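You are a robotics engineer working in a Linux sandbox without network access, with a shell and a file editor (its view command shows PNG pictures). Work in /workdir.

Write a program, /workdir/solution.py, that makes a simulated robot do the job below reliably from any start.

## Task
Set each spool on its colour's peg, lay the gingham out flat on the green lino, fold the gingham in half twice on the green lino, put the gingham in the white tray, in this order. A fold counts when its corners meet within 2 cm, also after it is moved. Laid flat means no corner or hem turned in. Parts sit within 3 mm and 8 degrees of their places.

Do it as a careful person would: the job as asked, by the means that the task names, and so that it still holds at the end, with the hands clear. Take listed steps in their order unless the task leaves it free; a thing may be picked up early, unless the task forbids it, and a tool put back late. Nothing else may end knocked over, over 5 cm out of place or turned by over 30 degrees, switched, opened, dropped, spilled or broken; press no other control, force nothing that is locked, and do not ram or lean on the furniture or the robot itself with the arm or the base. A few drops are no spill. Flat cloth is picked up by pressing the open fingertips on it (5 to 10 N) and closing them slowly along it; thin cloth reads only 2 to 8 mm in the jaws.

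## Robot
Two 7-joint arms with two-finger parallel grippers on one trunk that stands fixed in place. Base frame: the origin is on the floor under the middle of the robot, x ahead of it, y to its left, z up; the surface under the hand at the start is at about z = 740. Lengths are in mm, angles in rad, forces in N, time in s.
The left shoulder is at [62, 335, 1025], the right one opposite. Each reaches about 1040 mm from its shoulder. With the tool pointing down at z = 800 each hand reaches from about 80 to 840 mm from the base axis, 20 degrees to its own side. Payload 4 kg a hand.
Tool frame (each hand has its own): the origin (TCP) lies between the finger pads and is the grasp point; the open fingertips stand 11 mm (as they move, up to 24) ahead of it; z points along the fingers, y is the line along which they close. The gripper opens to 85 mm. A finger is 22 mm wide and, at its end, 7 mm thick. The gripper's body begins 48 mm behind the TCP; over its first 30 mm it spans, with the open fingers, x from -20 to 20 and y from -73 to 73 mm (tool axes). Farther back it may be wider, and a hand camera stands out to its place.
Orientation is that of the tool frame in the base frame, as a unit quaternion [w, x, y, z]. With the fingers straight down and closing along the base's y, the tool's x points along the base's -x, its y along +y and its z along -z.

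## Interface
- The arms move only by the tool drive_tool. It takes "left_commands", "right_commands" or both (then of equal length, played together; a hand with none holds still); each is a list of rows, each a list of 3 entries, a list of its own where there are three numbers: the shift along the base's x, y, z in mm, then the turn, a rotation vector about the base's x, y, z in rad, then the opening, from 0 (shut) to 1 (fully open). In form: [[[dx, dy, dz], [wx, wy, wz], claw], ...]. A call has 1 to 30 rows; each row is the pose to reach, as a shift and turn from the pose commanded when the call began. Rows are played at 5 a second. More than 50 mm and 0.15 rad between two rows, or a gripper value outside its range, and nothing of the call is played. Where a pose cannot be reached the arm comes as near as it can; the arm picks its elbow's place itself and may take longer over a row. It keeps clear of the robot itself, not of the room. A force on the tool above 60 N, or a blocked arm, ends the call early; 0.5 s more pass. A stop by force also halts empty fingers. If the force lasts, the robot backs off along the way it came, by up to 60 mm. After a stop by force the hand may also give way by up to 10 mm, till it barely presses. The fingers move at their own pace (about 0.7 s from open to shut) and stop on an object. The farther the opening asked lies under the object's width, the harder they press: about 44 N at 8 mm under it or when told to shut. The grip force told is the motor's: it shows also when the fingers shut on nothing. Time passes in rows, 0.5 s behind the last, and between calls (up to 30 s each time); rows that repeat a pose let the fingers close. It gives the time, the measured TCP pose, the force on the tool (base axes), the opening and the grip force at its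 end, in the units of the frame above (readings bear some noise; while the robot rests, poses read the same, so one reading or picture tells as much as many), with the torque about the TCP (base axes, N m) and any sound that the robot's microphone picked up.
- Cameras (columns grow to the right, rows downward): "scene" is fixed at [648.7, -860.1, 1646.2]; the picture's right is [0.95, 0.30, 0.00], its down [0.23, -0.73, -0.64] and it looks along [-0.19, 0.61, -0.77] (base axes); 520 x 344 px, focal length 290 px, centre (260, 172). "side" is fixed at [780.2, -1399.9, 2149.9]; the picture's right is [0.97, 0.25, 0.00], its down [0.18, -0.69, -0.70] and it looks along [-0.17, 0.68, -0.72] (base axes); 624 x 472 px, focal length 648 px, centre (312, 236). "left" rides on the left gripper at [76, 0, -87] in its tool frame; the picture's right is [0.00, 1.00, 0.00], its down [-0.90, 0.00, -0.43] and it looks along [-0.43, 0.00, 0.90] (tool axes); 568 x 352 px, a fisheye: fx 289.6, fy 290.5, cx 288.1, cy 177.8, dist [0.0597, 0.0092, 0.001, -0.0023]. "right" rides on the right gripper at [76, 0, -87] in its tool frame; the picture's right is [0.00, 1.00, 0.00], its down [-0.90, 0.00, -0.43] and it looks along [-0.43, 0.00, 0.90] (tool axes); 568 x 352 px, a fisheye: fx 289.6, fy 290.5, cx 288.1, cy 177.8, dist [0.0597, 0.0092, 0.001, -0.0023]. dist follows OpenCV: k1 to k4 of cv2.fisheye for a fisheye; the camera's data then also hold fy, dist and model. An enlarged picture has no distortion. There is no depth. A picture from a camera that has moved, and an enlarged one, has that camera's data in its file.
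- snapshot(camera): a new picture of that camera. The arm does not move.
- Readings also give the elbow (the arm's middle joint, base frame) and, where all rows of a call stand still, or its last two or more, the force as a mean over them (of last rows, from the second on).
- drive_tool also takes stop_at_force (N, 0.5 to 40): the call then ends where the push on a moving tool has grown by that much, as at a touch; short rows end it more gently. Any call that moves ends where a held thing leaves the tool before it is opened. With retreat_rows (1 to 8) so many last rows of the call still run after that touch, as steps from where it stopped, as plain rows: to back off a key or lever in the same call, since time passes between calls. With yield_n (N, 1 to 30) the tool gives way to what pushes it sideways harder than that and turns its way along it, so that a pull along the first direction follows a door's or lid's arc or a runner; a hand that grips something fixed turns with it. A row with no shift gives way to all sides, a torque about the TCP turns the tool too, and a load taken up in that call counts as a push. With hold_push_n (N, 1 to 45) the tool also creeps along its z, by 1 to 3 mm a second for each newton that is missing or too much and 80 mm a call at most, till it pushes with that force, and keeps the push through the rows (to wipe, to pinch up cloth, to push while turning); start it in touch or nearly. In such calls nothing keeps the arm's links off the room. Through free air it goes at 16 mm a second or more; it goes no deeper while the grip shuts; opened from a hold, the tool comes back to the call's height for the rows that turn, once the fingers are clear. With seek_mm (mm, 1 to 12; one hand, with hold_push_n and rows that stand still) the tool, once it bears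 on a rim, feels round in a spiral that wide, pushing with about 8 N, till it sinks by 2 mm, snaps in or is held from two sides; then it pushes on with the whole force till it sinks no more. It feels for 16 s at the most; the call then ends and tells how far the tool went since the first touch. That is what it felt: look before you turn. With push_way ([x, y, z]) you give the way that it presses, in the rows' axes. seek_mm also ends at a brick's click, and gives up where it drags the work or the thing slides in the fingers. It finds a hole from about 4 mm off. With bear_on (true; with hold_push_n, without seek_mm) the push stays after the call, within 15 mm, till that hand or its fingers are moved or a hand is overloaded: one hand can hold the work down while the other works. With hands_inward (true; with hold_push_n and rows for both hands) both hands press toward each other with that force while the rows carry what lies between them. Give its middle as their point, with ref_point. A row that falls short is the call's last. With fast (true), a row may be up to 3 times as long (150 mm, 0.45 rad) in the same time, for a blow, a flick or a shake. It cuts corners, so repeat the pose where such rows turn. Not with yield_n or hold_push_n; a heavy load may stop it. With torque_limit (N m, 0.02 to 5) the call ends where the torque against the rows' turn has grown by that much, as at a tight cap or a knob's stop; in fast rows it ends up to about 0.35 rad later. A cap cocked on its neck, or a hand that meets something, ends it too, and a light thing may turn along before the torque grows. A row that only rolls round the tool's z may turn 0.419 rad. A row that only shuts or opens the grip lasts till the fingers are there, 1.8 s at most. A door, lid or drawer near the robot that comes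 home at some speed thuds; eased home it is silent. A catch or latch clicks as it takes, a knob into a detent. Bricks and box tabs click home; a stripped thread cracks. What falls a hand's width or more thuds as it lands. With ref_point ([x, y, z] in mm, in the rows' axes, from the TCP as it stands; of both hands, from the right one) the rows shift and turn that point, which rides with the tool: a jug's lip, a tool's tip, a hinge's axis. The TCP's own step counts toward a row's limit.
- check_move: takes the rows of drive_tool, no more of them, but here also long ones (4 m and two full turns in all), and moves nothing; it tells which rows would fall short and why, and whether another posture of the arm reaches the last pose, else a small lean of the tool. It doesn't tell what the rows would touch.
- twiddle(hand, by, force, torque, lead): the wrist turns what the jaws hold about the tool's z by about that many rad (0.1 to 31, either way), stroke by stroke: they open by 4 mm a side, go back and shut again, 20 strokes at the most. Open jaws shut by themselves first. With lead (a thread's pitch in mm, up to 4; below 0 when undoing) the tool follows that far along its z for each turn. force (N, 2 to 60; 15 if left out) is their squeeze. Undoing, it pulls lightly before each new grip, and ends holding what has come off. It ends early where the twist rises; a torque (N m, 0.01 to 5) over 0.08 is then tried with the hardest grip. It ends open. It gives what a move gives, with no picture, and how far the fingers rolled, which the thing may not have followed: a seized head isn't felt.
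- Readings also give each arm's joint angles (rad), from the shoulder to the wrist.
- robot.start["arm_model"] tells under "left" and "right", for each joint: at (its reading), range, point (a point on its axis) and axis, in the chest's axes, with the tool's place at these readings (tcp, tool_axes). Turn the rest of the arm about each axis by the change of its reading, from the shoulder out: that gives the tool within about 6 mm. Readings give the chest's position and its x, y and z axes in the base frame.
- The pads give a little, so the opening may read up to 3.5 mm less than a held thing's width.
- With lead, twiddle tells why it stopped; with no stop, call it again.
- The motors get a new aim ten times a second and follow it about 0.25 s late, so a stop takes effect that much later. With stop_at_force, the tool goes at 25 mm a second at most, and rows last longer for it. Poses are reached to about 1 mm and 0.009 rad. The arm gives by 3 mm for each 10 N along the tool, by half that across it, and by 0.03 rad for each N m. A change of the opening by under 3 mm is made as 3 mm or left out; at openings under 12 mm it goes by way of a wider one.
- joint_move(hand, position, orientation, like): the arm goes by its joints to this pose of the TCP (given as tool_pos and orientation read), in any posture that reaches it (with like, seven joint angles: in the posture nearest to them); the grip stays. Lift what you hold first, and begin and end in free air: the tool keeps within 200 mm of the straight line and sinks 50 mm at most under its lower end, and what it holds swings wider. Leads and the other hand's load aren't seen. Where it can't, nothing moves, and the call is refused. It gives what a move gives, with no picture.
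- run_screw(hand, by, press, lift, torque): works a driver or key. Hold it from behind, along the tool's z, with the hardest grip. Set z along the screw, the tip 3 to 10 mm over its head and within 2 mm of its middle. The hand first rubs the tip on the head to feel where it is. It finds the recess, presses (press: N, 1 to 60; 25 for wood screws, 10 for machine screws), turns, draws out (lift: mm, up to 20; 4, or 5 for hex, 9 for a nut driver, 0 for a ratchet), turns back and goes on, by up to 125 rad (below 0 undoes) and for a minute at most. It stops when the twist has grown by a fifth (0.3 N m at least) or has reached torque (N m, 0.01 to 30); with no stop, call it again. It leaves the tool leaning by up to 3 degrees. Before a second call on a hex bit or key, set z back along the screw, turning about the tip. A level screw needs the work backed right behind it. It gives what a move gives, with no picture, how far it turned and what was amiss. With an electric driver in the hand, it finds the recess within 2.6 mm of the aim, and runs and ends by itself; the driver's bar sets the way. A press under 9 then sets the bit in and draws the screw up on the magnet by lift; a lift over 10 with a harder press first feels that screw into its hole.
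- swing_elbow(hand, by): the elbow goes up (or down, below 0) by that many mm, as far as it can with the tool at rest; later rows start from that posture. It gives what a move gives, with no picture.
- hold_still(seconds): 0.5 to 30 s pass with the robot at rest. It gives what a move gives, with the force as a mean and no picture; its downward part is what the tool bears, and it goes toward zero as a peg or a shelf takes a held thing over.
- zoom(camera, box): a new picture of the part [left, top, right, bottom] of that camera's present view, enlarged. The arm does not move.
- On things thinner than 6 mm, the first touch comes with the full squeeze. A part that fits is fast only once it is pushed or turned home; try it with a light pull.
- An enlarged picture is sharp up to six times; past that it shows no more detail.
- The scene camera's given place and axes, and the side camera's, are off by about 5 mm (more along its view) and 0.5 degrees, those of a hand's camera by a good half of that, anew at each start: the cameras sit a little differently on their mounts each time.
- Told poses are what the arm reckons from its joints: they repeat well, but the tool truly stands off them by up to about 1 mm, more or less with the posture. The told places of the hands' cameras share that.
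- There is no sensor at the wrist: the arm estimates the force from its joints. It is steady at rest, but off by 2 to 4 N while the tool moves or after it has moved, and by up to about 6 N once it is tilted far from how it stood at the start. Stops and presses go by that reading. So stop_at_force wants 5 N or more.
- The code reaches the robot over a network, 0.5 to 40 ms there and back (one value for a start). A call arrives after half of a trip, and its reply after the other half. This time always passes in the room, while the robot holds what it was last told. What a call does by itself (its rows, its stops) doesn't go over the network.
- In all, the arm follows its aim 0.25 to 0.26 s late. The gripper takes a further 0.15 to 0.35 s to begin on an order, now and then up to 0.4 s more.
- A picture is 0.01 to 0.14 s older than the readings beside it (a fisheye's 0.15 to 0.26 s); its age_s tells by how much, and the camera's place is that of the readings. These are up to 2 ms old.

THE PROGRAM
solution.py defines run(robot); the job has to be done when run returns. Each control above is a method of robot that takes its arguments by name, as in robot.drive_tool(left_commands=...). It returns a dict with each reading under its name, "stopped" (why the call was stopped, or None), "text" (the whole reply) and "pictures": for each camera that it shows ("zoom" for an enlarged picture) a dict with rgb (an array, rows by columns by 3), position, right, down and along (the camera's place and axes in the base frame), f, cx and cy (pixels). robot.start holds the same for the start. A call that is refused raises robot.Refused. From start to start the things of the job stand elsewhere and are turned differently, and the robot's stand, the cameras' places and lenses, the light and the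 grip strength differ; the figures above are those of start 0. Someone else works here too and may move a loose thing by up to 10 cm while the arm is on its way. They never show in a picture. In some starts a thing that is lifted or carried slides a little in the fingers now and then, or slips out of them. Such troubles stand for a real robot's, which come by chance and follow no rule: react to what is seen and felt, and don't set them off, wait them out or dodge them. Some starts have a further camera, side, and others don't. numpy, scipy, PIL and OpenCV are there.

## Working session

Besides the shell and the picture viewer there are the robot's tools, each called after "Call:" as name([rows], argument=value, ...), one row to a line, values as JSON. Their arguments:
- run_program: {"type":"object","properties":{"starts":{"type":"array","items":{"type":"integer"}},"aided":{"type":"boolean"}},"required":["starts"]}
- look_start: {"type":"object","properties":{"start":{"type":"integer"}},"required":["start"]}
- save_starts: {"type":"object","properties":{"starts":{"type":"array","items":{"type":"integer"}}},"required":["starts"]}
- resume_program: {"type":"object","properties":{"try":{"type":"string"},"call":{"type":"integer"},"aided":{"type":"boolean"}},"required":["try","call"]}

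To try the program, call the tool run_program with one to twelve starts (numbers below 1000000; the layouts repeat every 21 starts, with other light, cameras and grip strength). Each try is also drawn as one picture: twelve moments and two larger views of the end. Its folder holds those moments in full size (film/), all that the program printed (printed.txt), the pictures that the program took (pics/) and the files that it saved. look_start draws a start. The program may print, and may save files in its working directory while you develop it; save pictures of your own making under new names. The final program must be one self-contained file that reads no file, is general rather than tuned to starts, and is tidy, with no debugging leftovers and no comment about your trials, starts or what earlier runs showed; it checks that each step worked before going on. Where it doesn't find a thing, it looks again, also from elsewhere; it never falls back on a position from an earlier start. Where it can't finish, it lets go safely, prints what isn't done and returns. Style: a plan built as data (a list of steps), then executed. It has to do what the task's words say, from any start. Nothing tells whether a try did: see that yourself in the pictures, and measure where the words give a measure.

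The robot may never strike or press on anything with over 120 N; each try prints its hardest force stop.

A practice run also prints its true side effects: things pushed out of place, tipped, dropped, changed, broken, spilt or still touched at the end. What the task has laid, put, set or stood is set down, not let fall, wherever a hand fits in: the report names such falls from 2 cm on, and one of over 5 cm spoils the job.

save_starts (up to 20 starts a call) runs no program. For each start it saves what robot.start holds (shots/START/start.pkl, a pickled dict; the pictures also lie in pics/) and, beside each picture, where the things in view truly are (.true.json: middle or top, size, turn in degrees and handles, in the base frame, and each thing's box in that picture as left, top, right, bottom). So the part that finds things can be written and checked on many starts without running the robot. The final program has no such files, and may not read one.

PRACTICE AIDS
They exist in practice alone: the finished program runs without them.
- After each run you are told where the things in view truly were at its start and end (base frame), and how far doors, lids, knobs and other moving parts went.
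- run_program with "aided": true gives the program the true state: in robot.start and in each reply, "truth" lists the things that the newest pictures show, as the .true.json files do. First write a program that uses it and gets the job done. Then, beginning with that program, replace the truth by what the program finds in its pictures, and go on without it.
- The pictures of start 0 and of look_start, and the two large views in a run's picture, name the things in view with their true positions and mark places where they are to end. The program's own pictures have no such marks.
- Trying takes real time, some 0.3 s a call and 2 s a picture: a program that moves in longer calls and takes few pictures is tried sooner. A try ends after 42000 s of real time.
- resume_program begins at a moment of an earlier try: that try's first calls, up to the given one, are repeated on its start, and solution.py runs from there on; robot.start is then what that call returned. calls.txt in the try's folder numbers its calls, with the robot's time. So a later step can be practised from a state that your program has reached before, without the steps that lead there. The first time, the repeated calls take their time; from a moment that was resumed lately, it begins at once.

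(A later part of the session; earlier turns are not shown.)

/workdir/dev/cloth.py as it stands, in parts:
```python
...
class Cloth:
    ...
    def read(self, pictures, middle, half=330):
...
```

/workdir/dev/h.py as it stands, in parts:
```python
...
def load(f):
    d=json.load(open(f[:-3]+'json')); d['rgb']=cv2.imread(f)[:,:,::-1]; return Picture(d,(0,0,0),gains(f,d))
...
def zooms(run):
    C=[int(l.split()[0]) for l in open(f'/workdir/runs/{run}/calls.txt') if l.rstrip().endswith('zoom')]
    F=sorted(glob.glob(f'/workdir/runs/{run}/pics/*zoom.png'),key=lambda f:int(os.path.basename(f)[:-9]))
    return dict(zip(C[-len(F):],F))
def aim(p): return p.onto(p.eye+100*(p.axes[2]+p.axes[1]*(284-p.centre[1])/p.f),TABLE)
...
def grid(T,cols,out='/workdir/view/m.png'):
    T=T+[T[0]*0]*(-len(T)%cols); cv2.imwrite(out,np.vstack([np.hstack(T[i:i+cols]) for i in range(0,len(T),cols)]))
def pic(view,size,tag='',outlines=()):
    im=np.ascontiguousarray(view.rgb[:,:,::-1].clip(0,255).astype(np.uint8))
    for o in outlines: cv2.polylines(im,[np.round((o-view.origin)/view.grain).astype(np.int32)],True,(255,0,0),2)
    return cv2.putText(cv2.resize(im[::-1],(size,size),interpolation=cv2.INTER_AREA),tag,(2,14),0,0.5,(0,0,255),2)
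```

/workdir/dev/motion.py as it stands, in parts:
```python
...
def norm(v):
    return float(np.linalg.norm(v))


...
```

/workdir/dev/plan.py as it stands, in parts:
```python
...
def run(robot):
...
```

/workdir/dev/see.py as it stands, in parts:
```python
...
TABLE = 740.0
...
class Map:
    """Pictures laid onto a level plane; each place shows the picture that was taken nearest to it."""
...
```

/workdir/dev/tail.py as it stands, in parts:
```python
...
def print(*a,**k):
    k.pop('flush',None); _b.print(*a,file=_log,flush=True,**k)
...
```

Call:
run_program(starts=[232,236,239,242,243,244,245,246,247,248,250,251])

```text
start 232: the program ran to its end; ended at 696 s after 385 calls; force stops 0; side effects: none; picture: runs/245_start232/film.png
truly, at the start (base frame, mm): red linen spool middle [443.0, 257.0, 769.0], turned -90.0 degrees; green linen spool middle [572.0, 240.0, 769.0], turned -147.0 degrees; blue linen spool middle [291.0, 243.0, 769.0], turned -75.0 degrees; yellow linen spool middle [385.0, 226.0, 769.0], turned -132.0 degrees; black linen spool middle [503.0, 257.0, 769.0], turned -90.0 degrees; gingham middle [727.0, 241.0, 766.0], its own corners [[738.0, 214.0, 751.0], [773.0, 113.0, 759.0], [767.0, 150.0, 770.0], [643.0, 315.0, 742.0]], 17% lying open; green lino top [540.0, -35.0, 740.0], turned -90.0 degrees; fabric tray top [425.0, -282.0, 744.0], turned -101.0 degrees; thread stand middle [443.0, 345.0, 772.0], turned -90.0 degrees; thread board middle [443.0, 305.0, 744.0], turned -90.0 degrees; white tray middle [425.0, -282.0, 755.0], turned -101.0 degrees
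truly, at the end (base frame, mm): red linen spool middle [323.0, 347.0, 787.0], turned -67.0 degrees; green linen spool middle [383.0, 346.0, 787.0], turned -131.0 degrees; blue linen spool middle [443.0, 346.0, 787.0], turned -75.0 degrees; yellow linen spool middle [502.0, 346.0, 787.0], turned -132.0 degrees; black linen spool middle [563.0, 346.0, 787.0], turned -66.0 degrees; gingham middle [419.0, -319.0, 748.0], its own corners [[512.0, -241.0, 752.0], [512.0, -239.0, 746.0], [516.0, -238.0, 751.0], [509.0, -237.0, 752.0]], 26% lying open; green lino top [540.0, -35.0, 740.0], turned -90.0 degrees; fabric tray top [417.0, -322.0, 744.0], turned -101.0 degrees; thread stand middle [443.0, 346.0, 772.0], turned -90.0 degrees; white tray middle [417.0, -322.0, 755.0], turned -101.0 degrees; thread board middle [443.0, 305.0, 744.0], turned -90.0 degrees; wing nut middle [577.0, -570.0, 751.0], turned -10.0 degrees; black collar middle [545.0, -615.0, 746.0], turned -90.0 degrees; red journal middle [615.0, -695.0, 801.0], turned -180.0 degrees; black collar middle [610.0, -615.0, 746.0], turned -90.0 degrees; wing nut middle [642.0, -570.0, 751.0], turned 7.0 degrees
gingham: no second corner is free; looking again
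the job is done

start 236: the program ran to its end; ended at 1926 s after 1018 calls; force stops 0; side effects: none; picture: runs/245_start236/film.png
truly, at the start (base frame, mm): red linen spool middle [406.0, 126.0, 769.0], turned -19.0 degrees; green linen spool middle [507.0, 123.0, 769.0], turned -77.0 degrees; blue linen spool middle [243.0, 76.0, 769.0], turned -35.0 degrees; yellow linen spool middle [333.0, 107.0, 769.0], turned -90.0 degrees; black linen spool middle [586.0, 40.0, 754.0], turned -175.0 degrees; gingham middle [695.0, 150.0, 761.0], its own corners [[712.0, 119.0, 744.0], [730.0, 25.0, 754.0], [734.0, 46.0, 776.0], [627.0, 255.0, 741.0]], 24% lying open; green lino top [490.0, -185.0, 740.0], turned -90.0 degrees; fabric tray top [417.0, -521.0, 744.0], turned -88.0 degrees; thread stand middle [393.0, 195.0, 772.0], turned -90.0 degrees; thread board middle [393.0, 155.0, 744.0], turned -90.0 degrees
truly, at the end (base frame, mm): red linen spool middle [274.0, 194.0, 787.0], turned 67.0 degrees; green linen spool middle [334.0, 194.0, 787.0], turned 22.0 degrees; blue linen spool middle [394.0, 195.0, 787.0], turned 22.0 degrees; yellow linen spool middle [455.0, 194.0, 787.0], turned -68.0 degrees; black linen spool middle [514.0, 194.0, 787.0], turned 67.0 degrees; gingham middle [414.0, -526.0, 748.0], its own corners [[503.0, -455.0, 752.0], [497.0, -447.0, 756.0], [498.0, -427.0, 750.0], [495.0, -425.0, 749.0]], 27% lying open; green lino top [490.0, -185.0, 740.0], turned -90.0 degrees; fabric tray top [417.0, -524.0, 744.0], turned -88.0 degrees; white tray middle [417.0, -524.0, 755.0], turned -88.0 degrees; yellow painting t-shirt middle [666.0, -510.0, 775.0], its own corners (two of the hem, then the upper outer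 ends) [[747.0, -515.0, 742.0], [671.0, -533.0, 741.0], [650.0, -412.0, 741.0], [727.0, -583.0, 743.0]], the middle of its top edge [574.0, -457.0, 742.0], 17% lying open; wing nut middle [527.0, -720.0, 751.0], turned -10.0 degrees; thread stand middle [394.0, 194.0, 772.0], turned -90.0 degrees; black collar middle [495.0, -765.0, 746.0], turned -90.0 degrees; wing nut middle [592.0, -720.0, 751.0], turned 7.0 degrees
gingham: a pose is out of reach; looking again
could not make sure that it lies folded in the tray: the corners do not meet
gingham: no second corner is free; looking again
the job is done

start 239: the program ran to its end; ended at 631 s after 357 calls; force stops 0; side effects: none; picture: runs/245_start239/film.png
truly, at the start (base frame, mm): red linen spool middle [493.0, 207.0, 769.0], turned -90.0 degrees; green linen spool middle [641.0, 231.0, 769.0], turned -14.0 degrees; blue linen spool middle [373.0, 207.0, 769.0], turned -90.0 degrees; yellow linen spool middle [433.0, 207.0, 769.0], turned -90.0 degrees; black linen spool middle [553.0, 207.0, 769.0], turned -90.0 degrees; gingham middle [778.0, 236.0, 759.0], its own corners [[781.0, 200.0, 742.0], [794.0, 109.0, 756.0], [798.0, 100.0, 763.0], [672.0, 289.0, 741.0]], 27% lying open; green lino top [590.0, -85.0, 740.0], turned -90.0 degrees; fabric tray top [476.0, -430.0, 744.0], turned -73.0 degrees; thread stand middle [493.0, 295.0, 772.0], turned -90.0 degrees; thread board middle [493.0, 255.0, 744.0], turned -90.0 degrees
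truly, at the end (base frame, mm): red linen spool middle [372.0, 292.0, 787.0], turned -67.0 degrees; green linen spool middle [431.0, 292.0, 787.0], turned 22.0 degrees; blue linen spool middle [491.0, 293.0, 787.0], turned -66.0 degrees; yellow linen spool middle [551.0, 292.0, 787.0], turned -66.0 degrees; black linen spool middle [611.0, 292.0, 787.0], turned -66.0 degrees; gingham middle [466.0, -430.0, 749.0], its own corners [[526.0, -319.0, 745.0], [528.0, -320.0, 746.0], [525.0, -321.0, 748.0], [532.0, -333.0, 750.0]], 26% lying open; green lino top [590.0, -85.0, 740.0], turned -90.0 degrees; fabric tray top [476.0, -431.0, 744.0], turned -73.0 degrees; white tray middle [476.0, -431.0, 755.0], turned -73.0 degrees; thread stand middle [492.0, 293.0, 772.0], turned -90.0 degrees; thread board middle [493.0, 255.0, 744.0], turned -90.0 degrees; wing nut middle [627.0, -620.0, 751.0], turned -10.0 degrees; black collar middle [595.0, -665.0, 746.0], turned -90.0 degrees
gingham: the gingham is not in sight; looking again
the job is done

start 242: the program ran to its end; ended at 843 s after 462 calls; force stops 0; side effects: none; picture: runs/245_start242/film.png
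truly, at the start (base frame, mm): red linen spool middle [606.0, 44.0, 754.0], turned -8.0 degrees; green linen spool middle [674.0, 112.0, 754.0], turned 95.0 degrees; blue linen spool middle [458.0, 44.0, 754.0], turned 175.0 degrees; yellow linen spool middle [457.0, 124.0, 769.0], turned 63.0 degrees; black linen spool middle [524.0, 113.0, 769.0], turned 28.0 degrees; gingham middle [795.0, 150.0, 760.0], its own corners [[812.0, 119.0, 744.0], [830.0, 25.0, 754.0], [834.0, 46.0, 776.0], [727.0, 255.0, 741.0]], 24% lying open; green lino top [590.0, -185.0, 740.0], turned -90.0 degrees; fabric tray top [445.0, -460.0, 744.0], turned -92.0 degrees; thread stand middle [493.0, 195.0, 772.0], turned -90.0 degrees; thread board middle [493.0, 155.0, 744.0], turned -90.0 degrees; white tray middle [445.0, -460.0, 755.0], turned -92.0 degrees
truly, at the end (base frame, mm): red linen spool middle [373.0, 194.0, 787.0], turned 78.0 degrees; green linen spool middle [432.0, 194.0, 787.0], turned 67.0 degrees; blue linen spool middle [493.0, 194.0, 787.0], turned -68.0 degrees; yellow linen spool middle [552.0, 194.0, 787.0], turned 122.0 degrees; black linen spool middle [612.0, 194.0, 787.0], turned 87.0 degrees; gingham middle [450.0, -489.0, 748.0], its own corners [[530.0, -394.0, 747.0], [529.0, -392.0, 745.0], [526.0, -398.0, 751.0], [522.0, -397.0, 750.0]], 26% lying open; green lino top [590.0, -185.0, 740.0], turned -90.0 degrees; fabric tray top [444.0, -498.0, 744.0], turned -92.0 degrees; white tray middle [444.0, -498.0, 755.0], turned -92.0 degrees; thread stand middle [492.0, 194.0, 772.0], turned -90.0 degrees
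gingham: the fingers missed the cloth; looking again
the job is done

start 243: the program ran to its end; ended at 709 s after 405 calls; force stops 0; side effects: none; picture: runs/245_start243/film.png
truly, at the start (base frame, mm): red linen spool middle [289.0, 272.0, 769.0], turned -164.0 degrees; green linen spool middle [583.0, 262.0, 769.0], turned 124.0 degrees; blue linen spool middle [392.0, 263.0, 769.0], turned 9.0 degrees; yellow linen spool middle [326.0, 187.0, 754.0], turned 172.0 degrees; black linen spool middle [503.0, 257.0, 769.0], turned -90.0 degrees; gingham middle [745.0, 300.0, 761.0], its own corners [[762.0, 269.0, 744.0], [780.0, 175.0, 754.0], [784.0, 196.0, 776.0], [677.0, 405.0, 741.0]], 24% lying open; green lino top [540.0, -35.0, 740.0], turned -90.0 degrees; fabric tray top [441.0, -362.0, 744.0], turned -72.0 degrees; thread stand middle [443.0, 345.0, 772.0], turned -90.0 degrees; thread board middle [443.0, 305.0, 744.0], turned -90.0 degrees; white tray middle [441.0, -362.0, 755.0], turned -72.0 degrees
truly, at the end (base frame, mm): red linen spool middle [325.0, 345.0, 787.0], turned 158.0 degrees; green linen spool middle [386.0, 345.0, 787.0], turned 123.0 degrees; blue linen spool middle [445.0, 346.0, 787.0], turned 22.0 degrees; yellow linen spool middle [505.0, 345.0, 787.0], turned -23.0 degrees; black linen spool middle [566.0, 346.0, 787.0], turned -67.0 degrees; gingham middle [441.0, -385.0, 747.0], its own corners [[504.0, -284.0, 752.0], [502.0, -282.0, 750.0], [510.0, -276.0, 746.0], [506.0, -278.0, 745.0]], 26% lying open; green lino top [540.0, -35.0, 740.0], turned -90.0 degrees; fabric tray top [448.0, -385.0, 744.0], turned -72.0 degrees; white tray middle [448.0, -385.0, 755.0], turned -72.0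 degrees; thread stand middle [445.0, 345.0, 772.0], turned -90.0 degrees; thread board middle [443.0, 305.0, 744.0], turned -90.0 degrees; wing nut middle [577.0, -570.0, 751.0], turned -10.0 degrees; black collar middle [545.0, -615.0, 746.0], turned -90.0 degrees; red journal middle [615.0, -695.0, 801.0], turned -180.0 degrees; black collar middle [610.0, -615.0, 746.0], turned -90.0 degrees; wing nut middle [642.0, -570.0, 751.0], turned 7.0 degrees
gingham: the fingers missed the cloth; looking again
the job is done

start 244: the program ran to its end; ended at 731 s after 415 calls; force stops 0; side effects: none; picture: runs/245_start244/film.png
truly, at the start (base frame, mm): red linen spool middle [388.0, 91.0, 754.0], turned -171.0 degrees; green linen spool middle [536.0, 180.0, 769.0], turned -179.0 degrees; blue linen spool middle [273.0, 157.0, 769.0], turned -90.0 degrees; yellow linen spool middle [333.0, 157.0, 769.0], turned -90.0 degrees; black linen spool middle [460.0, 84.0, 754.0], turned -11.0 degrees; gingham middle [672.0, 187.0, 760.0], its own corners [[691.0, 161.0, 744.0], [698.0, 59.0, 748.0], [714.0, 90.0, 760.0], [557.0, 319.0, 744.0]], 29% lying open; green lino top [490.0, -135.0, 740.0], turned -90.0 degrees; fabric tray top [412.0, -478.0, 744.0], turned -85.0 degrees; thread stand middle [393.0, 245.0, 772.0], turned -90.0 degrees; thread board middle [393.0, 205.0, 744.0], turned -90.0 degrees
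truly, at the end (base frame, mm): red linen spool middle [275.0, 246.0, 787.0], turned 22.0 degrees; green linen spool middle [334.0, 245.0, 787.0], turned 159.0 degrees; blue linen spool middle [395.0, 246.0, 787.0], turned -73.0 degrees; yellow linen spool middle [455.0, 246.0, 787.0], turned -67.0 degrees; black linen spool middle [515.0, 246.0, 787.0], turned 75.0 degrees; gingham middle [415.0, -472.0, 748.0], its own corners [[501.0, -382.0, 745.0], [500.0, -389.0, 751.0], [496.0, -381.0, 749.0], [506.0, -382.0, 747.0]], 26% lying open; green lino top [490.0, -135.0, 740.0], turned -90.0 degrees; fabric tray top [412.0, -478.0, 744.0], turned -85.0 degrees; white tray middle [412.0, -478.0, 755.0], turned -85.0 degrees; thread stand middle [395.0, 246.0, 772.0], turned -90.0 degrees; wing nut middle [527.0, -670.0, 751.0], turned -10.0 degrees; yellow painting t-shirt middle [666.0, -460.0, 775.0], its own corners (two of the hem, then the upper outer ends) [[747.0, -465.0, 742.0], [671.0, -483.0, 741.0], [650.0, -362.0, 741.0], [727.0, -533.0, 743.0]], the middle of its top edge [574.0, -407.0, 742.0], 17% lying open; black collar middle [495.0, -715.0, 746.0], turned -90.0 degrees; wing nut middle [592.0, -670.0, 751.0], turned 7.0 degrees; thread board middle [393.0, 205.0, 744.0], turned -90.0 degrees; black collar middle [560.0, -715.0, 746.0], turned -90.0 degrees
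the job is done

start 245: the program ran to its end; ended at 1367 s after 742 calls; force stops 0; side effects: fabric tray was pushed out of place; picture: runs/245_start245/film.png
truly, at the start (base frame, mm): red linen spool middle [457.0, 280.0, 769.0], turned -133.0 degrees; green linen spool middle [543.0, 191.0, 754.0], turned 16.0 degrees; blue linen spool middle [325.0, 193.0, 754.0], turned 174.0 degrees; yellow linen spool middle [333.0, 286.0, 769.0], turned 170.0 degrees; black linen spool middle [429.0, 190.0, 754.0], turned -7.0 degrees; gingham middle [685.0, 274.0, 760.0], its own corners [[697.0, 252.0, 741.0], [717.0, 158.0, 771.0], [721.0, 162.0, 768.0], [580.0, 404.0, 741.0]], 28% lying open; green lino top [490.0, -35.0, 740.0], turned -90.0 degrees; fabric tray top [392.0, -366.0, 744.0], turned -77.0 degrees; thread stand middle [393.0, 345.0, 772.0], turned -90.0 degrees; thread board middle [393.0, 305.0, 744.0], turned -90.0 degrees; white tray middle [392.0, -366.0, 755.0], turned -77.0 degrees; yellow painting t-shirt middle [666.0, -360.0, 775.0], its own corners (two of the hem, then the upper outer ends) [[747.0, -364.0, 742.0], [671.0, -383.0, 741.0], [650.0, -261.0, 741.0], [727.0, -433.0, 743.0]], the middle of its top edge [574.0, -307.0, 742.0], 17% lying open
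truly, at the end (base frame, mm): red linen spool middle [273.0, 345.0, 787.0], turned 138.0 degrees; green linen spool middle [333.0, 345.0, 787.0], turned 111.0 degrees; blue linen spool middle [393.0, 345.0, 787.0], turned -98.0 degrees; yellow linen spool middle [453.0, 345.0, 787.0], turned 79.0 degrees; black linen spool middle [512.0, 345.0, 787.0], turned -158.0 degrees; gingham middle [484.0, -448.0, 748.0], its own corners [[536.0, -334.0, 749.0], [540.0, -334.0, 750.0], [529.0, -337.0, 753.0], [536.0, -343.0, 760.0]], 26% lying open; green lino top [490.0, -35.0, 740.0], turned -90.0 degrees; fabric tray top [488.0, -456.0, 744.0], turned -72.0 degrees; white tray middle [488.0, -456.0, 755.0], turned -72.0 degrees; thread stand middle [393.0, 345.0, 772.0], turned -90.0 degrees; wing nut middle [531.0, -587.0, 751.0], turned 0.0 degrees; black collar middle [495.0, -615.0, 746.0], turned -90.0 degrees; thread board middle [393.0, 305.0, 744.0], turned -90.0 degrees; red journal middle [565.0, -695.0, 801.0], turned -180.0 degrees; wing nut middle [592.0, -570.0, 751.0], turned 7.0 degrees; black collar middle [560.0, -615.0, 746.0], turned -90.0 degrees
spools: the fingers missed the spool; looking again
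could not make sure that it lies folded in the tray: the corners do not meet
gingham: stopped in row 25 (left hand): the held thing left the tool; the commanded pose is now the measured one; looking again
could not put the gingham in the tray: the gingham stayed behind
the job is done

start 246: the program ran to its end; ended at 2026 s after 1171 calls; force stops 1, the hardest at 60 N; side effects: none; picture: runs/245_start246/film.png
truly, at the start (base frame, mm): red linen spool middle [442.0, 234.0, 769.0], turned -69.0 degrees; green linen spool middle [572.0, 223.0, 769.0], turned -50.0 degrees; blue linen spool middle [323.0, 207.0, 769.0], turned -90.0 degrees; yellow linen spool middle [383.0, 207.0, 769.0], turned -90.0 degrees; black linen spool middle [503.0, 207.0, 769.0], turned -90.0 degrees; gingham middle [710.0, 228.0, 761.0], its own corners [[735.0, 204.0, 743.0], [756.0, 101.0, 754.0], [756.0, 136.0, 777.0], [617.0, 301.0, 741.0]], 26% lying open; green lino top [540.0, -85.0, 740.0], turned -90.0 degrees; fabric tray top [429.0, -419.0, 744.0], turned -90.0 degrees; thread stand middle [443.0, 295.0, 772.0], turned -90.0 degrees; thread board middle [443.0, 255.0, 744.0], turned -90.0 degrees; white tray middle [429.0, -419.0, 755.0], turned -90.0 degrees
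truly, at the end (base frame, mm): red linen spool middle [416.0, 239.0, 787.0], turned -27.0 degrees; green linen spool middle [476.0, 244.0, 787.0], turned -61.0 degrees; blue linen spool middle [536.0, 250.0, 787.0], turned -68.0 degrees; yellow linen spool middle [595.0, 255.0, 787.0], turned -92.0 degrees; black linen spool middle [655.0, 261.0, 787.0], turned -55.0 degrees; gingham middle [423.0, -416.0, 748.0], its own corners [[512.0, -336.0, 756.0], [505.0, -327.0, 745.0], [511.0, -326.0, 747.0], [509.0, -328.0, 750.0]], 26% lying open; green lino top [540.0, -85.0, 740.0], turned -90.0 degrees; fabric tray top [429.0, -419.0, 744.0], turned -90.0 degrees; white tray middle [429.0, -419.0, 755.0], turned -90.0 degrees; wing nut middle [577.0, -620.0, 751.0], turned -10.0 degrees; black collar middle [545.0, -665.0, 746.0], turned -90.0 degrees; thread stand middle [536.0, 250.0, 772.0], turned -85.0 degrees; thread board middle [537.0, 249.0, 744.0], turned -92.0 degrees; wing nut middle [642.0, -620.0, 751.0], turned 7.0 degrees; black collar middle [610.0, -665.0, 746.0], turned -90.0 degrees; red journal middle [615.0, -745.0, 801.0], turned -180.0 degrees
in
gingham: the gingham is not in sight; looking again
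gingham: the fingers missed the cloth; looking again
gingham: the fingers missed the cloth; looking again
gingham: stopped in row 3 (left hand): the held thing left the tool; the commanded pose is now the measured one; looking again
gingham: the fingers missed the cloth; looking again
gingham: stopped in row 3 (left hand): the held thing left the tool; the commanded pose is now the measured one; looking again
gingham: stopped in row 3 (left hand): the held thing left the tool; the commanded pose is now the measured one; looking again
gingham: stopped in row 3 (left hand): the held thing left the tool; the commanded pose is now the measured one; looking again
gingham: stopped in row 3 (left hand): the held thing left the tool; the commanded pose is now the measured one; looking again
gingham: stopped in row 3 (left hand): the held thing left the tool; the commanded pose is now the measured one; looking again
gingham: stopped in row 3 (left hand): the held thing left the tool; the commanded pose is now the measured one; looking again
gingham: stopped in row 3 (left hand): the held thing left the tool; the commanded pose is now the measured one; looking again
gingham: stopped in row 3 (left hand): the held thing left the tool; the commanded pose is now the measured one; looking again
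gingham: stopped in row 3 (left hand): the held thing left the tool; the commanded pose is now the measured one; looking again
gingham: stopped in row 3 (left hand): the held thing left the tool; the commanded pose is now the measured one; looking again
gingham: stopped in row 3 (left hand): the held thing left the tool; the commanded pose is now the measured one; looking again
gingham: stopped in row 13 (left hand): the force on the tool passed its limit at 60 N (the readings are from after the stop); the commanded pose is now the measured one; looking again
gingham: stopped in row 3 (left hand): the held thing left the tool; the commanded pose is now the measured one; looking again
gingham: the fingers missed the cloth; looking again
gingham: stopped in row 3 (left hand): the held thing left the tool; the commanded pose is now the measured one; looking again
gingham: stopped in row 3 (left hand): the held thing left the tool; the commanded pose is now the measured one; looking again
gingham: stopped in row 3 (left hand): the held thing left the tool; the commanded pose is now the measured one; looking again
the job is done

start 247: the program ran to its end; ended at 2288 s after 1191 calls; force stops 0; side effects: none; picture: runs/245_start247/film.png
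truly, at the start (base frame, mm): red linen spool middle [385.0, 207.0, 765.0], turned -50.0 degrees; green linen spool middle [500.0, 269.0, 769.0], turned 87.0 degrees; blue linen spool middle [264.0, 201.0, 754.0], turned 164.0 degrees; yellow linen spool middle [304.0, 278.0, 769.0], turned 82.0 degrees; black linen spool middle [298.0, 190.0, 754.0], turned 172.0 degrees; gingham middle [663.0, 256.0, 761.0], its own corners [[684.0, 236.0, 743.0], [683.0, 130.0, 752.0], [720.0, 173.0, 741.0], [558.0, 339.0, 741.0]], 25% lying open; green lino top [490.0, -35.0, 740.0], turned -90.0 degrees; fabric tray top [423.0, -409.0, 744.0], turned -91.0 degrees; thread stand middle [393.0, 345.0, 772.0], turned -90.0 degrees; yellow painting t-shirt middle [666.0, -360.0, 775.0], its own corners (two of the hem, then the upper outer ends) [[747.0, -365.0, 742.0], [671.0, -383.0, 741.0], [650.0, -262.0, 741.0], [727.0, -433.0, 743.0]], the middle of its top edge [574.0, -307.0, 742.0], 17% lying open; thread board middle [393.0, 305.0, 744.0], turned -90.0 degrees; mailer leaflet middle [882.0, -270.0, 873.0], turned -90.0 degrees; white tray middle [423.0, -409.0, 755.0], turned -91.0 degrees
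truly, at the end (base frame, mm): red linen spool middle [273.0, 335.0, 787.0], turned 41.0 degrees; green linen spool middle [333.0, 337.0, 787.0], turned 111.0 degrees; blue linen spool middle [393.0, 339.0, 787.0], turned 65.0 degrees; yellow linen spool middle [454.0, 340.0, 787.0], turned 173.0 degrees; black linen spool middle [512.0, 343.0, 787.0], turned -67.0 degrees; gingham middle [565.0, 0.0, 743.0], its own corners [[382.0, 169.0, 750.0], [402.0, -181.0, 749.0], [641.0, -161.0, 744.0], [658.0, 136.0, 744.0]], 82% lying open; green lino top [490.0, -35.0, 740.0], turned -90.0 degrees; fabric tray top [423.0, -409.0, 744.0], turned -91.0 degrees; white tray middle [423.0, -409.0, 755.0], turned -91.0 degrees; thread stand middle [393.0, 339.0, 772.0], turned -88.0 degrees; wing nut middle [527.0, -570.0, 751.0], turned -10.0 degrees; black collar middle [495.0, -615.0, 746.0], turned -90.0 degrees; thread board middle [393.0, 305.0, 744.0], turned -90.0 degrees; red journal middle [565.0, -695.0, 801.0], turned -180.0 degrees; wing nut middle [592.0, -570.0, 751.0], turned 7.0 degrees; black collar middle [560.0, -615.0, 746.0], turned -90.0 degrees
gingham: the fingers missed the cloth; looking again
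gingham: the fingers missed the cloth; looking again
gingham: the fingers missed the cloth; looking again
could not make sure that it lies folded in the tray: the corners do not meet
gingham: no second corner is free; looking again
could not lay the gingham out flat: the gingham does not lie flat
not done: lay the gingham out flat; fold the gingham in half; make sure of the first fold; fold it in half again; make sure of the second fold; put the gingham in the tray; make sure that it lies folded in the tray; make sure that the spools are still on their pegs; take the hands clear

start 248: the program ran to its end; ended at 2247 s after 1156 calls; force stops 0; side effects: none; picture: runs/245_start248/film.png
truly, at the start (base frame, mm): red linen spool middle [446.0, 47.0, 754.0], turned 7.0 degrees; green linen spool middle [603.0, 89.0, 769.0], turned -80.0 degrees; blue linen spool middle [342.0, 88.0, 769.0], turned 58.0 degrees; yellow linen spool middle [436.0, 126.0, 769.0], turned 91.0 degrees; black linen spool middle [695.0, 103.0, 755.0], turned 85.0 degrees; gingham middle [795.0, 150.0, 760.0], its own corners [[812.0, 119.0, 744.0], [830.0, 25.0, 754.0], [835.0, 46.0, 775.0], [727.0, 255.0, 741.0]], 24% lying open; green lino top [590.0, -185.0, 740.0], turned -90.0 degrees; fabric tray top [503.0, -484.0, 744.0], turned -89.0 degrees; thread stand middle [493.0, 195.0, 772.0], turned -90.0 degrees; thread board middle [493.0, 155.0, 744.0], turned -90.0 degrees; white tray middle [503.0, -484.0, 755.0], turned -89.0 degrees
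truly, at the end (base frame, mm): red linen spool middle [373.0, 196.0, 787.0], turned 67.0 degrees; green linen spool middle [433.0, 195.0, 787.0], turned -50.0 degrees; blue linen spool middle [493.0, 195.0, 787.0], turned 105.0 degrees; yellow linen spool middle [553.0, 194.0, 787.0], turned -179.0 degrees; black linen spool middle [613.0, 195.0, 787.0], turned -112.0 degrees; gingham middle [597.0, -134.0, 747.0], its own corners [[543.0, -38.0, 741.0], [643.0, -327.0, 741.0], [402.0, -215.0, 744.0], [559.0, 60.0, 741.0]], 60% lying open; green lino top [590.0, -185.0, 740.0], turned -90.0 degrees; fabric tray top [503.0, -507.0, 744.0], turned -89.0 degrees; white tray middle [503.0, -507.0, 755.0], turned -89.0 degrees; thread stand middle [493.0, 195.0, 772.0], turned -90.0 degrees
gingham: the fingers missed the cloth; looking again
gingham: the fingers missed the cloth; looking again
gingham: the fingers missed the cloth; looking again
gingham: a pose is out of reach; looking again
could not lay the gingham out flat: the gingham does not lie flat
not done: lay the gingham out flat; fold the gingham in half; make sure of the first fold; fold it in half again; make sure of the second fold; put the gingham in the tray; make sure that it lies folded in the tray; make sure that the spools are still on their pegs; take the hands clear

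start 250: the program ran to its end; ended at 865 s after 469 calls; force stops 0; side effects: none; picture: runs/245_start250/film.png
truly, at the start (base frame, mm): red linen spool middle [392.0, 276.0, 769.0], turned -135.0 degrees; green linen spool middle [541.0, 287.0, 769.0], turned 42.0 degrees; blue linen spool middle [246.0, 334.0, 769.0], turned -114.0 degrees; yellow linen spool middle [333.0, 307.0, 769.0], turned -90.0 degrees; black linen spool middle [472.0, 300.0, 769.0], turned 100.0 degrees; gingham middle [674.0, 358.0, 760.0], its own corners [[694.0, 324.0, 741.0], [689.0, 229.0, 757.0], [726.0, 262.0, 765.0], [578.0, 420.0, 741.0]], 23% lying open; green lino top [490.0, 15.0, 740.0], turned -90.0 degrees; fabric tray top [369.0, -353.0, 744.0], turned -94.0 degrees; thread stand middle [393.0, 395.0, 772.0], turned -90.0 degrees; thread board middle [393.0, 355.0, 744.0], turned -90.0 degrees; white tray middle [369.0, -353.0, 755.0], turned -94.0 degrees
truly, at the end (base frame, mm): red linen spool middle [274.0, 395.0, 787.0], turned -112.0 degrees; green linen spool middle [334.0, 394.0, 787.0], turned 42.0 degrees; blue linen spool middle [393.0, 395.0, 787.0], turned -169.0 degrees; yellow linen spool middle [454.0, 395.0, 787.0], turned -90.0 degrees; black linen spool middle [513.0, 395.0, 787.0], turned 101.0 degrees; gingham middle [364.0, -349.0, 748.0], its own corners [[439.0, -253.0, 750.0], [451.0, -276.0, 749.0], [448.0, -253.0, 745.0], [452.0, -253.0, 746.0]], 26% lying open; green lino top [490.0, 15.0, 740.0], turned -90.0 degrees; fabric tray top [369.0, -355.0, 744.0], turned -94.0 degrees; thread stand middle [393.0, 395.0, 772.0], turned -90.0 degrees; wing nut middle [527.0, -520.0, 751.0], turned -10.0 degrees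; black collar middle [495.0, -565.0, 746.0], turned -90.0 degrees; white tray middle [369.0, -355.0, 755.0], turned -94.0 degrees; thread board middle [393.0, 355.0, 744.0], turned -90.0 degrees; red journal middle [565.0, -645.0, 801.0], turned -180.0 degrees; black collar middle [560.0, -565.0, 746.0], turned -90.0 degrees; wing nut middle [592.0, -520.0, 751.0], turned 7.0 degrees
gingham: the fingers missed the cloth; looking again
the job is done

start 251: the program ran to its end; ended at 934 s after 524 calls; force stops 0; side effects: none; picture: runs/245_start251/film.png
truly, at the start (base frame, mm): red linen spool middle [404.0, 137.0, 754.0], turned -7.0 degrees; green linen spool middle [627.0, 175.0, 754.0], turned 87.0 degrees; blue linen spool middle [323.0, 207.0, 769.0], turned -90.0 degrees; yellow linen spool middle [496.0, 157.0, 761.0], turned -144.0 degrees; black linen spool middle [503.0, 207.0, 769.0], turned -90.0 degrees; gingham middle [745.0, 250.0, 761.0], its own corners [[762.0, 219.0, 744.0], [780.0, 125.0, 754.0], [784.0, 146.0, 776.0], [677.0, 355.0, 741.0]], 24% lying open; green lino top [540.0, -85.0, 740.0], turned -90.0 degrees; fabric tray top [461.0, -389.0, 744.0], turned -94.0 degrees; thread stand middle [443.0, 295.0, 772.0], turned -90.0 degrees; thread board middle [443.0, 255.0, 744.0], turned -90.0 degrees; white tray middle [461.0, -389.0, 755.0], turned -94.0 degrees
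truly, at the end (base frame, mm): red linen spool middle [322.0, 294.0, 787.0], turned -148.0 degrees; green linen spool middle [381.0, 295.0, 787.0], turned -114.0 degrees; blue linen spool middle [441.0, 294.0, 787.0], turned -69.0 degrees; yellow linen spool middle [502.0, 295.0, 787.0], turned -68.0 degrees; black linen spool middle [562.0, 295.0, 787.0], turned 0.0 degrees; gingham middle [461.0, -401.0, 748.0], its own corners [[541.0, -310.0, 753.0], [539.0, -305.0, 746.0], [541.0, -303.0, 748.0], [534.0, -307.0, 749.0]], 26% lying open; green lino top [540.0, -85.0, 740.0], turned -90.0 degrees; fabric tray top [460.0, -406.0, 744.0], turned -94.0 degrees; white tray middle [460.0, -406.0, 755.0], turned -94.0 degrees; thread stand middle [441.0, 295.0, 772.0], turned -90.0 degrees; wing nut middle [577.0, -620.0, 751.0], turned -10.0 degrees; thread board middle [443.0, 255.0, 744.0], turned -90.0 degrees; black collar middle [545.0, -665.0, 746.0], turned -90.0 degrees; wing nut middle [642.0, -620.0, 751.0], turned 7.0 degrees; black collar middle [610.0, -665.0, 746.0], turned -90.0 degrees; red journal middle [615.0, -745.0, 801.0], turned -180.0 degrees
gingham: the fingers missed the cloth; looking again
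the job is done
```

```bash
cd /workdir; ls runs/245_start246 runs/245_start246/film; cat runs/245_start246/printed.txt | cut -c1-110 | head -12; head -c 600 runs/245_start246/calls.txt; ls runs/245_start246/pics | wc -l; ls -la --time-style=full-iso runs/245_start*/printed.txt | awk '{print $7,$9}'
```

```text
runs/245_start246:
calls.txt
film
film.png
pics
printed.txt
solution.py

runs/245_start246/film:
00_0s.png
01_56s.png
02_102s.png
03_183s.png
04_302s.png
05_472s.png
06_686s.png
07_853s.png
08_1052s.png
09_1369s.png
10_1687s.png
11_2026s.png
gingham: the fingers missed the cloth; looking again
gingham: stopped in row 3 (left hand): the held thing left the tool; the commanded pose is now the measured on
gingham: the fingers missed the cloth; looking again
gingham: the fingers missed the cloth; looking again
gingham: stopped in row 3 (left hand): the held thing left the tool; the commanded pose is now the measured on
gingham: the gingham is not in sight; looking again
gingham: the fingers missed the cloth; looking again
gingham: the fingers missed the cloth; looking again
gingham: stopped in row 3 (left hand): the held thing left the tool; the commanded pose is now the measured on
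gingham: the fingers missed the cloth; looking again
gingham: stopped in row 3 (left hand): the held thing left the tool; the commanded pose is now the measured on
gingham: stopped in row 3 (left hand): the held thing left the tool; the commanded pose is now the measured on
1 7.7 s joint_move
2 15.8 s joint_move
3 20.4 s drive_tool
4 21.4 s hold_still
5 21.5 s zoom
6 22.5 s hold_still
7 22.6 s zoom
8 28.7 s drive_tool
9 29.8 s hold_still
10 29.8 s zoom
11 30.9 s hold_still
12 30.9 s zoom
13 34.0 s drive_tool
14 36.9 s drive_tool
15 38.0 s hold_still
16 38.0 s zoom
17 41.9 s drive_tool
18 45.6 s drive_tool
19 46.7 s hold_still
20 46.7 s zoom
21 50.0 s drive_tool
22 54.6 s drive_tool
23 55.7 s hold_still
24 55.7 s zoom
25 59.0 s drive_tool
26 60.1 s hold_still
27 60.1 s zoom
28 61.7 s drive_tool
29 62.7 s hold_still
30 62.8 s zoom
31 65.2 s drive_tool
32 67.4 s dri486
23:45:01.361768065 runs/245_start232/printed.txt
01:02:53.649304823 runs/245_start236/printed.txt
23:42:09.323224914 runs/245_start239/printed.txt
23:47:39.162735543 runs/245_start242/printed.txt
23:41:55.895024829 runs/245_start243/printed.txt
23:43:49.004826491 runs/245_start244/printed.txt
00:18:37.370420426 runs/245_start245/printed.txt
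00:27:55.847346989 runs/245_start246/printed.txt
01:48:41.073850693 runs/245_start247/printed.txt
01:20:58.959270987 runs/245_start248/printed.txt
23:54:54.337435654 runs/245_start250/printed.txt
23:53:48.686092457 runs/245_start251/printed.txt
```

View /workdir/runs/245_start246/film.png

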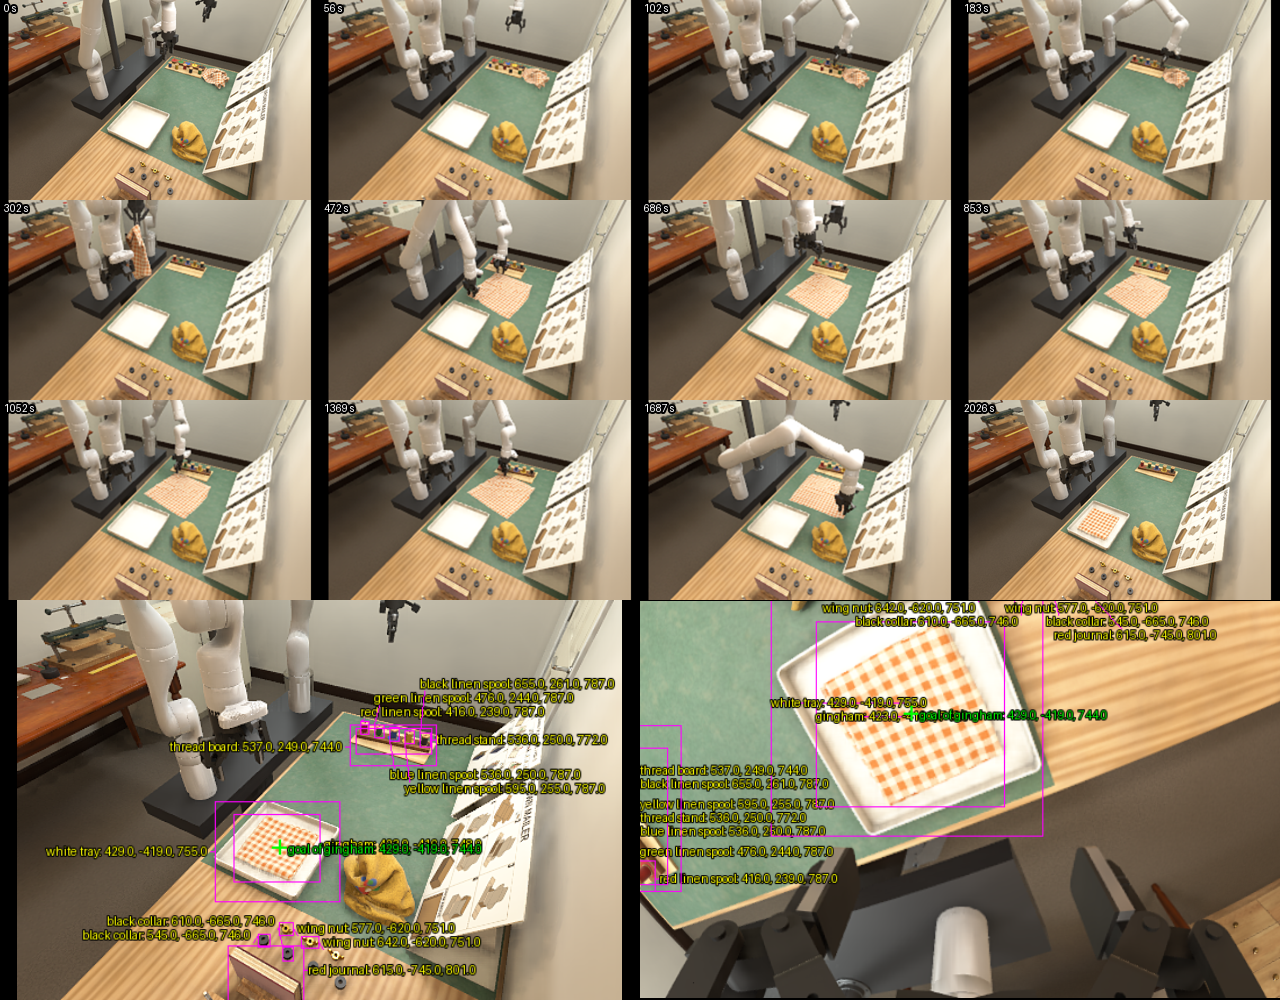

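```bash
cd /workdir && cat dev/bench.py && cat > dev/vm.py <<'E'
# usage: vm.py size cols run:lo-hi[:kinds]  top views of a tidy run; kinds: b both hands, s single high, c close
exec(open('/workdir/dev/h.py').read())
size,cols=int(sys.argv[1]),int(sys.argv[2]); T=[]
for a in sys.argv[3:]:
    run,cs,*k=a.split(':'); k=k[0] if k else 'b'; run=os.path.basename(glob.glob('/workdir/runs/'+run)[0]); Z=zooms(run); lo,hi=map(int,cs.split('-'))
    t={int(l.split()[0]):l.split()[1].split('.')[0] for l in open(f'/workdir/runs/{run}/calls.txt')}
    pos={n:np.array(json.load(open(f[:-3]+'json'))['position']) for n,f in Z.items()}
    both=lambda n: n in Z and n-2 in Z and norm(pos[n]-pos[n-2])>100 and pos[n][2]>1100
    for n in Z:
        if not lo<=n<=hi or both(n+2): continue
        kind='b' if both(n) else 's' if pos[n][2]>1090 else 'c'
        if kind not in k: continue
        P=[load(Z[m]) for m in ((n-2,n) if kind=='b' else (n,))]
        T.append(pic(Map(P,TABLE+2,np.mean([aim(p) for p in P],0),{'b':330,'s':300,'c':130}[kind]),size,f'{run[9:]}:{n} t{t[n]}'))
grid(T,cols); print(len(T))
E
python3 dev/vm.py 260 6 '245_start246:100-520:bs'
```

```text
# ---------------------------------------------------------------- the hands at the table

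TIME_ALLOWED = 2200.0
LOOK_LEAN = 0.245
CLEAR_Z = TABLE + 125
HOME_POSTURE = [-0.3, 0.25, -0.25, 1.55, 0.05, 1.38, 0.0]


class Trouble(Exception):
    """A move or a grip did not go as it should."""


def hand_shape(pose):
    """Balls (x, y, z, radius) that fill the hand."""
    half, tip = pose.width / 2, tip_ahead(pose.width)
    finger = [(x, half + 4.5, tip - back, 4.5) for x in (-7, 0, 7) for back in (4.5, 12)]
    finger += [(x, half + 8, tip - back, 8) for x in (-4, 4) for back in (22, 34)]
    finger += [(0, half + 16, -28, 16), (0, 25 + half / 2, -55, 22)]
    body = [(0, 0, -70, 25), (0, 0, -105, 45), (0, 0, -150, 48), (0, 0, -200, 48), (0, 0, -260, 50),
            (76, 0, -98, 28), (50, 0, -125, 28), (-45, 0, -135, 26)]
    balls = np.concatenate([finger, np.array(finger) * [1, -1, 1, 1], body])
    return np.column_stack([pose.p + balls[:, :3] @ pose.axes.T, balls[:, 3]])


def clearance(view, levels, pose):
    """The hand's least distance from the things in levels, which maps a height to the distance from those that high."""
    balls, least = hand_shape(pose), 1e3
    for height, distance in levels.items():
        over = np.maximum(balls[:, 2] - height, 0)
        low = over < balls[:, 3]
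        if low.any():
            least = min(least, (view.at(distance, balls[low, :2]) - np.sqrt(balls[low, 3] ** 2 - over[low] ** 2)).min())
    return least


def eye_pose(hand, xy, height, yaw=None, slant=np.zeros(2)):
    """The pose in which the hand's camera looks down on this place from that height over the table."""
    yaw = mid_yaw(hand, xy) if yaw is None else easy_yaw(hand, xy, yaw)
    pose = Pose((0, 0, 0), yaw, slant - LOOK_LEAN * toward(yaw))
    pose = pose.but(p=at(xy - height * slant, TABLE + height) - pose.axes @ CAMERA_AT)
    wrist = pose.p - HAND_LENGTH * pose.axes[:, 2] - SHOULDER[hand]
    return pose.shifted(unit(wrist) * (np.clip(norm(wrist), 285, 690) - norm(wrist)))


def parked(hand):
    place = np.array([400.0, side_of(hand) * 480, TABLE + 330])
    return Pose(place, mid_yaw(hand, place))


class Bench:
    """The robot's hands and cameras, and what they have seen of the table."""

    def __init__(self, robot):
        self.robot, self.arms = robot, Arms(robot)
        self.offsets, self.gains = {hand: np.zeros(3) for hand in HANDS}, {}
        self.overview, self.table = [], None

    def is_late(self):
        return self.arms.last["clock"] - self.robot.start["clock"] > TIME_ALLOWED

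    def move(self, paths, **options):
        if not self.arms.move(paths, **options):
            raise Trouble(self.arms.last["stopped"] or "a pose is out of reach")

    def go(self, hand, *poses, **options):
        self.move({hand: poses}, **options)

    def travel(self, hand, goal, height=CLEAR_Z):
        """Goes to the goal by a way that stays over what is on the table."""
        now = self.arms.pose(hand)
        rise, fall = (pose.but(p=at(pose.p, max(pose.p[2], height))) for pose in (now, goal))
        steps = [rise] if now.p[2] < height - 5 else []
        steps += [within_reach(hand, rise.blend(fall, t)) for t in (0.25, 0.5, 0.75)] + [fall]
        if goal.p[2] < height:
            steps += [fall.blend(goal, t) for t in (0.4, 0.7, 0.88, 1)]
        self.go(hand, *steps)

    def travel_both(self, goals):
        """Takes the hands to their goals together, over what is on the table."""
        paths = {}
        for hand, goal in goals.items():
            rise, fall = (pose.but(p=at(pose.p, max(pose.p[2], CLEAR_Z))) for pose in (self.arms.pose(hand), goal))
            paths[hand] = [within_reach(hand, rise.blend(fall, t)) for t in (0, 0.25, 0.5, 0.75)]
            paths[hand] += [fall, fall.blend(goal, 0.5), fall.blend(goal, 0.85), goal]
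        self.move(paths)

    def picture(self, hand, box=ABOVE_FINGERS):
        self.arms.rest()
        shot = self.robot.zoom(camera=hand, box=list(box))["pictures"]["zoom"]
        if hand not in self.gains:
            self.gains[hand] = white_balance(shot["rgb"])
        return Picture(shot, self.offsets[hand], self.gains[hand], self.arms.asked[hand] == 0)

    def look(self, hand, xy, height, yaw=None, box=ABOVE_FINGERS, slant=np.zeros(2)):
        self.travel(hand, eye_pose(hand, xy, height, yaw, slant))
        return self.picture(hand, box)

    def park(self, hand):
        """Takes the hand out of the other one's way."""
        if norm(self.arms.pose(hand).p - parked(hand).p) > 20:
            self.travel(hand, parked(hand))

    def lift_clear(self, hand):
        """Raises the hand well over everything on the table, its fingers pointing down."""
        now = self.arms.pose(hand)
        if now.p[2] < TABLE + 240:
            first = now.but(p=now.p + 45 * UP, lean=now.lean * min(1, 0.8 / max(norm(now.lean), 0.1)))
            middle = mid_yaw(hand, now.p)
            high = Pose(at(now.p, TABLE + 260), np.clip(now.yaw, middle - 2, middle + 2), width=now.width)
            self.arms.go(hand, first, reachable(hand, within_reach(hand, high)))

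    def swing_to(self, hand, pose, posture=HOME_POSTURE):
        """Goes by the joints to this pose high over the table, in about that posture."""
        self.lift_clear(hand)
        x, y, z, w = Rotation.from_matrix(pose.axes).as_quat()
        for _ in range(2):
            with contextlib.suppress(self.robot.Refused):
                self.arms.last = self.robot.joint_move(hand=hand, position=pose.p.tolist(), orientation=[w, x, y, z],
                                                       like=posture)
                return
            print(stamp(), "REFUSED", hand, pose.p)  # dev
            self.arms.go(hand, pose)

    def go_home(self):
        for hand in HANDS:
            self.lift_clear(hand)
        for hand in sorted(HANDS, key=lambda h: self.arms.pose(h).p[0]):
            self.swing_to(hand, parked(hand))

    def untwist(self):
        """Goes home if an arm has worked itself into a twisted posture."""
        for hand in HANDS:
            _, shoulder, upper_arm, _, forearm, wrist, _ = self.arms.last[hand + "_joint angles"]
            if max(abs(upper_arm), abs(forearm)) > 1.2 or wrist < 0 or shoulder < -0.45:
                print(stamp(), "untwist", hand, self.arms.last[hand + "_joint angles"])  # dev
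                return self.go_home()

    def look_with_both(self, places, height):
        """A wide picture from each hand, the cameras on the inner side."""
        self.travel_both({hand: eye_pose(hand, xy, height, np.pi / 2 + np.pi * (hand == "right"))
                          for hand, xy in zip(HANDS, places)})
        return [self.picture(hand, WIDE) for hand in HANDS]

    def survey(self):
        """Looks the whole table over and finds the lino."""
        self.map_table(self.look_with_both(((530, 330), (530, -230)), 500) +
                       self.look_with_both(((530, 50), (530, -510)), 500))

    def get_ready(self):
        self.go_home()
        self.survey()
        self.calibrate()

    def calibrate(self):
        """Measures where the hands' cameras sit, against bare lino."""
        for hand in HANDS:
            self.park(other(hand))
            reach = np.linalg.norm(self.table.xy - SHOULDER[hand][:2], axis=-1)
            aim = self.free_place(self.table, (480, 0), (reach < 570) & (self.table.xy[..., 0] > 380)) + [60, 0]
            self.travel(hand, Pose(at(aim, TABLE + 130), easy_yaw(hand, aim, np.pi, 2 * np.pi)))
            self.offsets[hand] = camera_offset(self.picture(hand, FINGERTIPS))
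        for hand, picture in zip(itertools.cycle(HANDS), self.overview):
            picture.eye = picture.eye + self.offsets[hand] @ picture.axes
        self.map_table(self.overview)
        self.park("right")

    def map_table(self, pictures):
        self.overview, self.table = pictures, Map(pictures, TABLE, (540, -85), np.array([400, 640]), 2.0)
        view = self.table
        patches = [patch for patch in view.outlines(view.grown(view.grown(view.lino, -8), 8)) if area(patch) > 60 ** 2]
        if not patches or area(patches[0]) < 300 ** 2:
            raise Trouble("the green lino is not in sight")
        self.lino = view.filled(cv2.boxPoints(cv2.minAreaRect(np.vstack(patches).astype(np.float32))))

    def on_lino(self, xy, margin=0.0):
        return self.table.at(self.table.grown(self.lino, margin), xy) > 0.5

    def free_place(self, view, near, allowed, ignored=False):
        """A place on the lino with plenty of room round it, drawn toward near."""
        bare = view.grown(view.grown(view.lino | ignored, 3), -3) & self.on_lino(view.xy)
        merit = np.minimum(view.distance(~bare), 130) - 0.15 * np.linalg.norm(view.xy - near, axis=-1)
        return view.xy[np.unravel_index(np.where(allowed, merit, -1e4).argmax(), merit.shape)]


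def within_reach(hand, pose):
    """The pose, raised if that takes the wrist far enough from the shoulder."""
    wrist = pose.p - HAND_LENGTH * pose.axes[:, 2] - SHOULDER[hand]
    return pose.shifted(UP * max(np.sqrt(max(275 ** 2 - wrist[:2] @ wrist[:2], 0)) - wrist[2], 0) * (norm(wrist) < 275))
28
```

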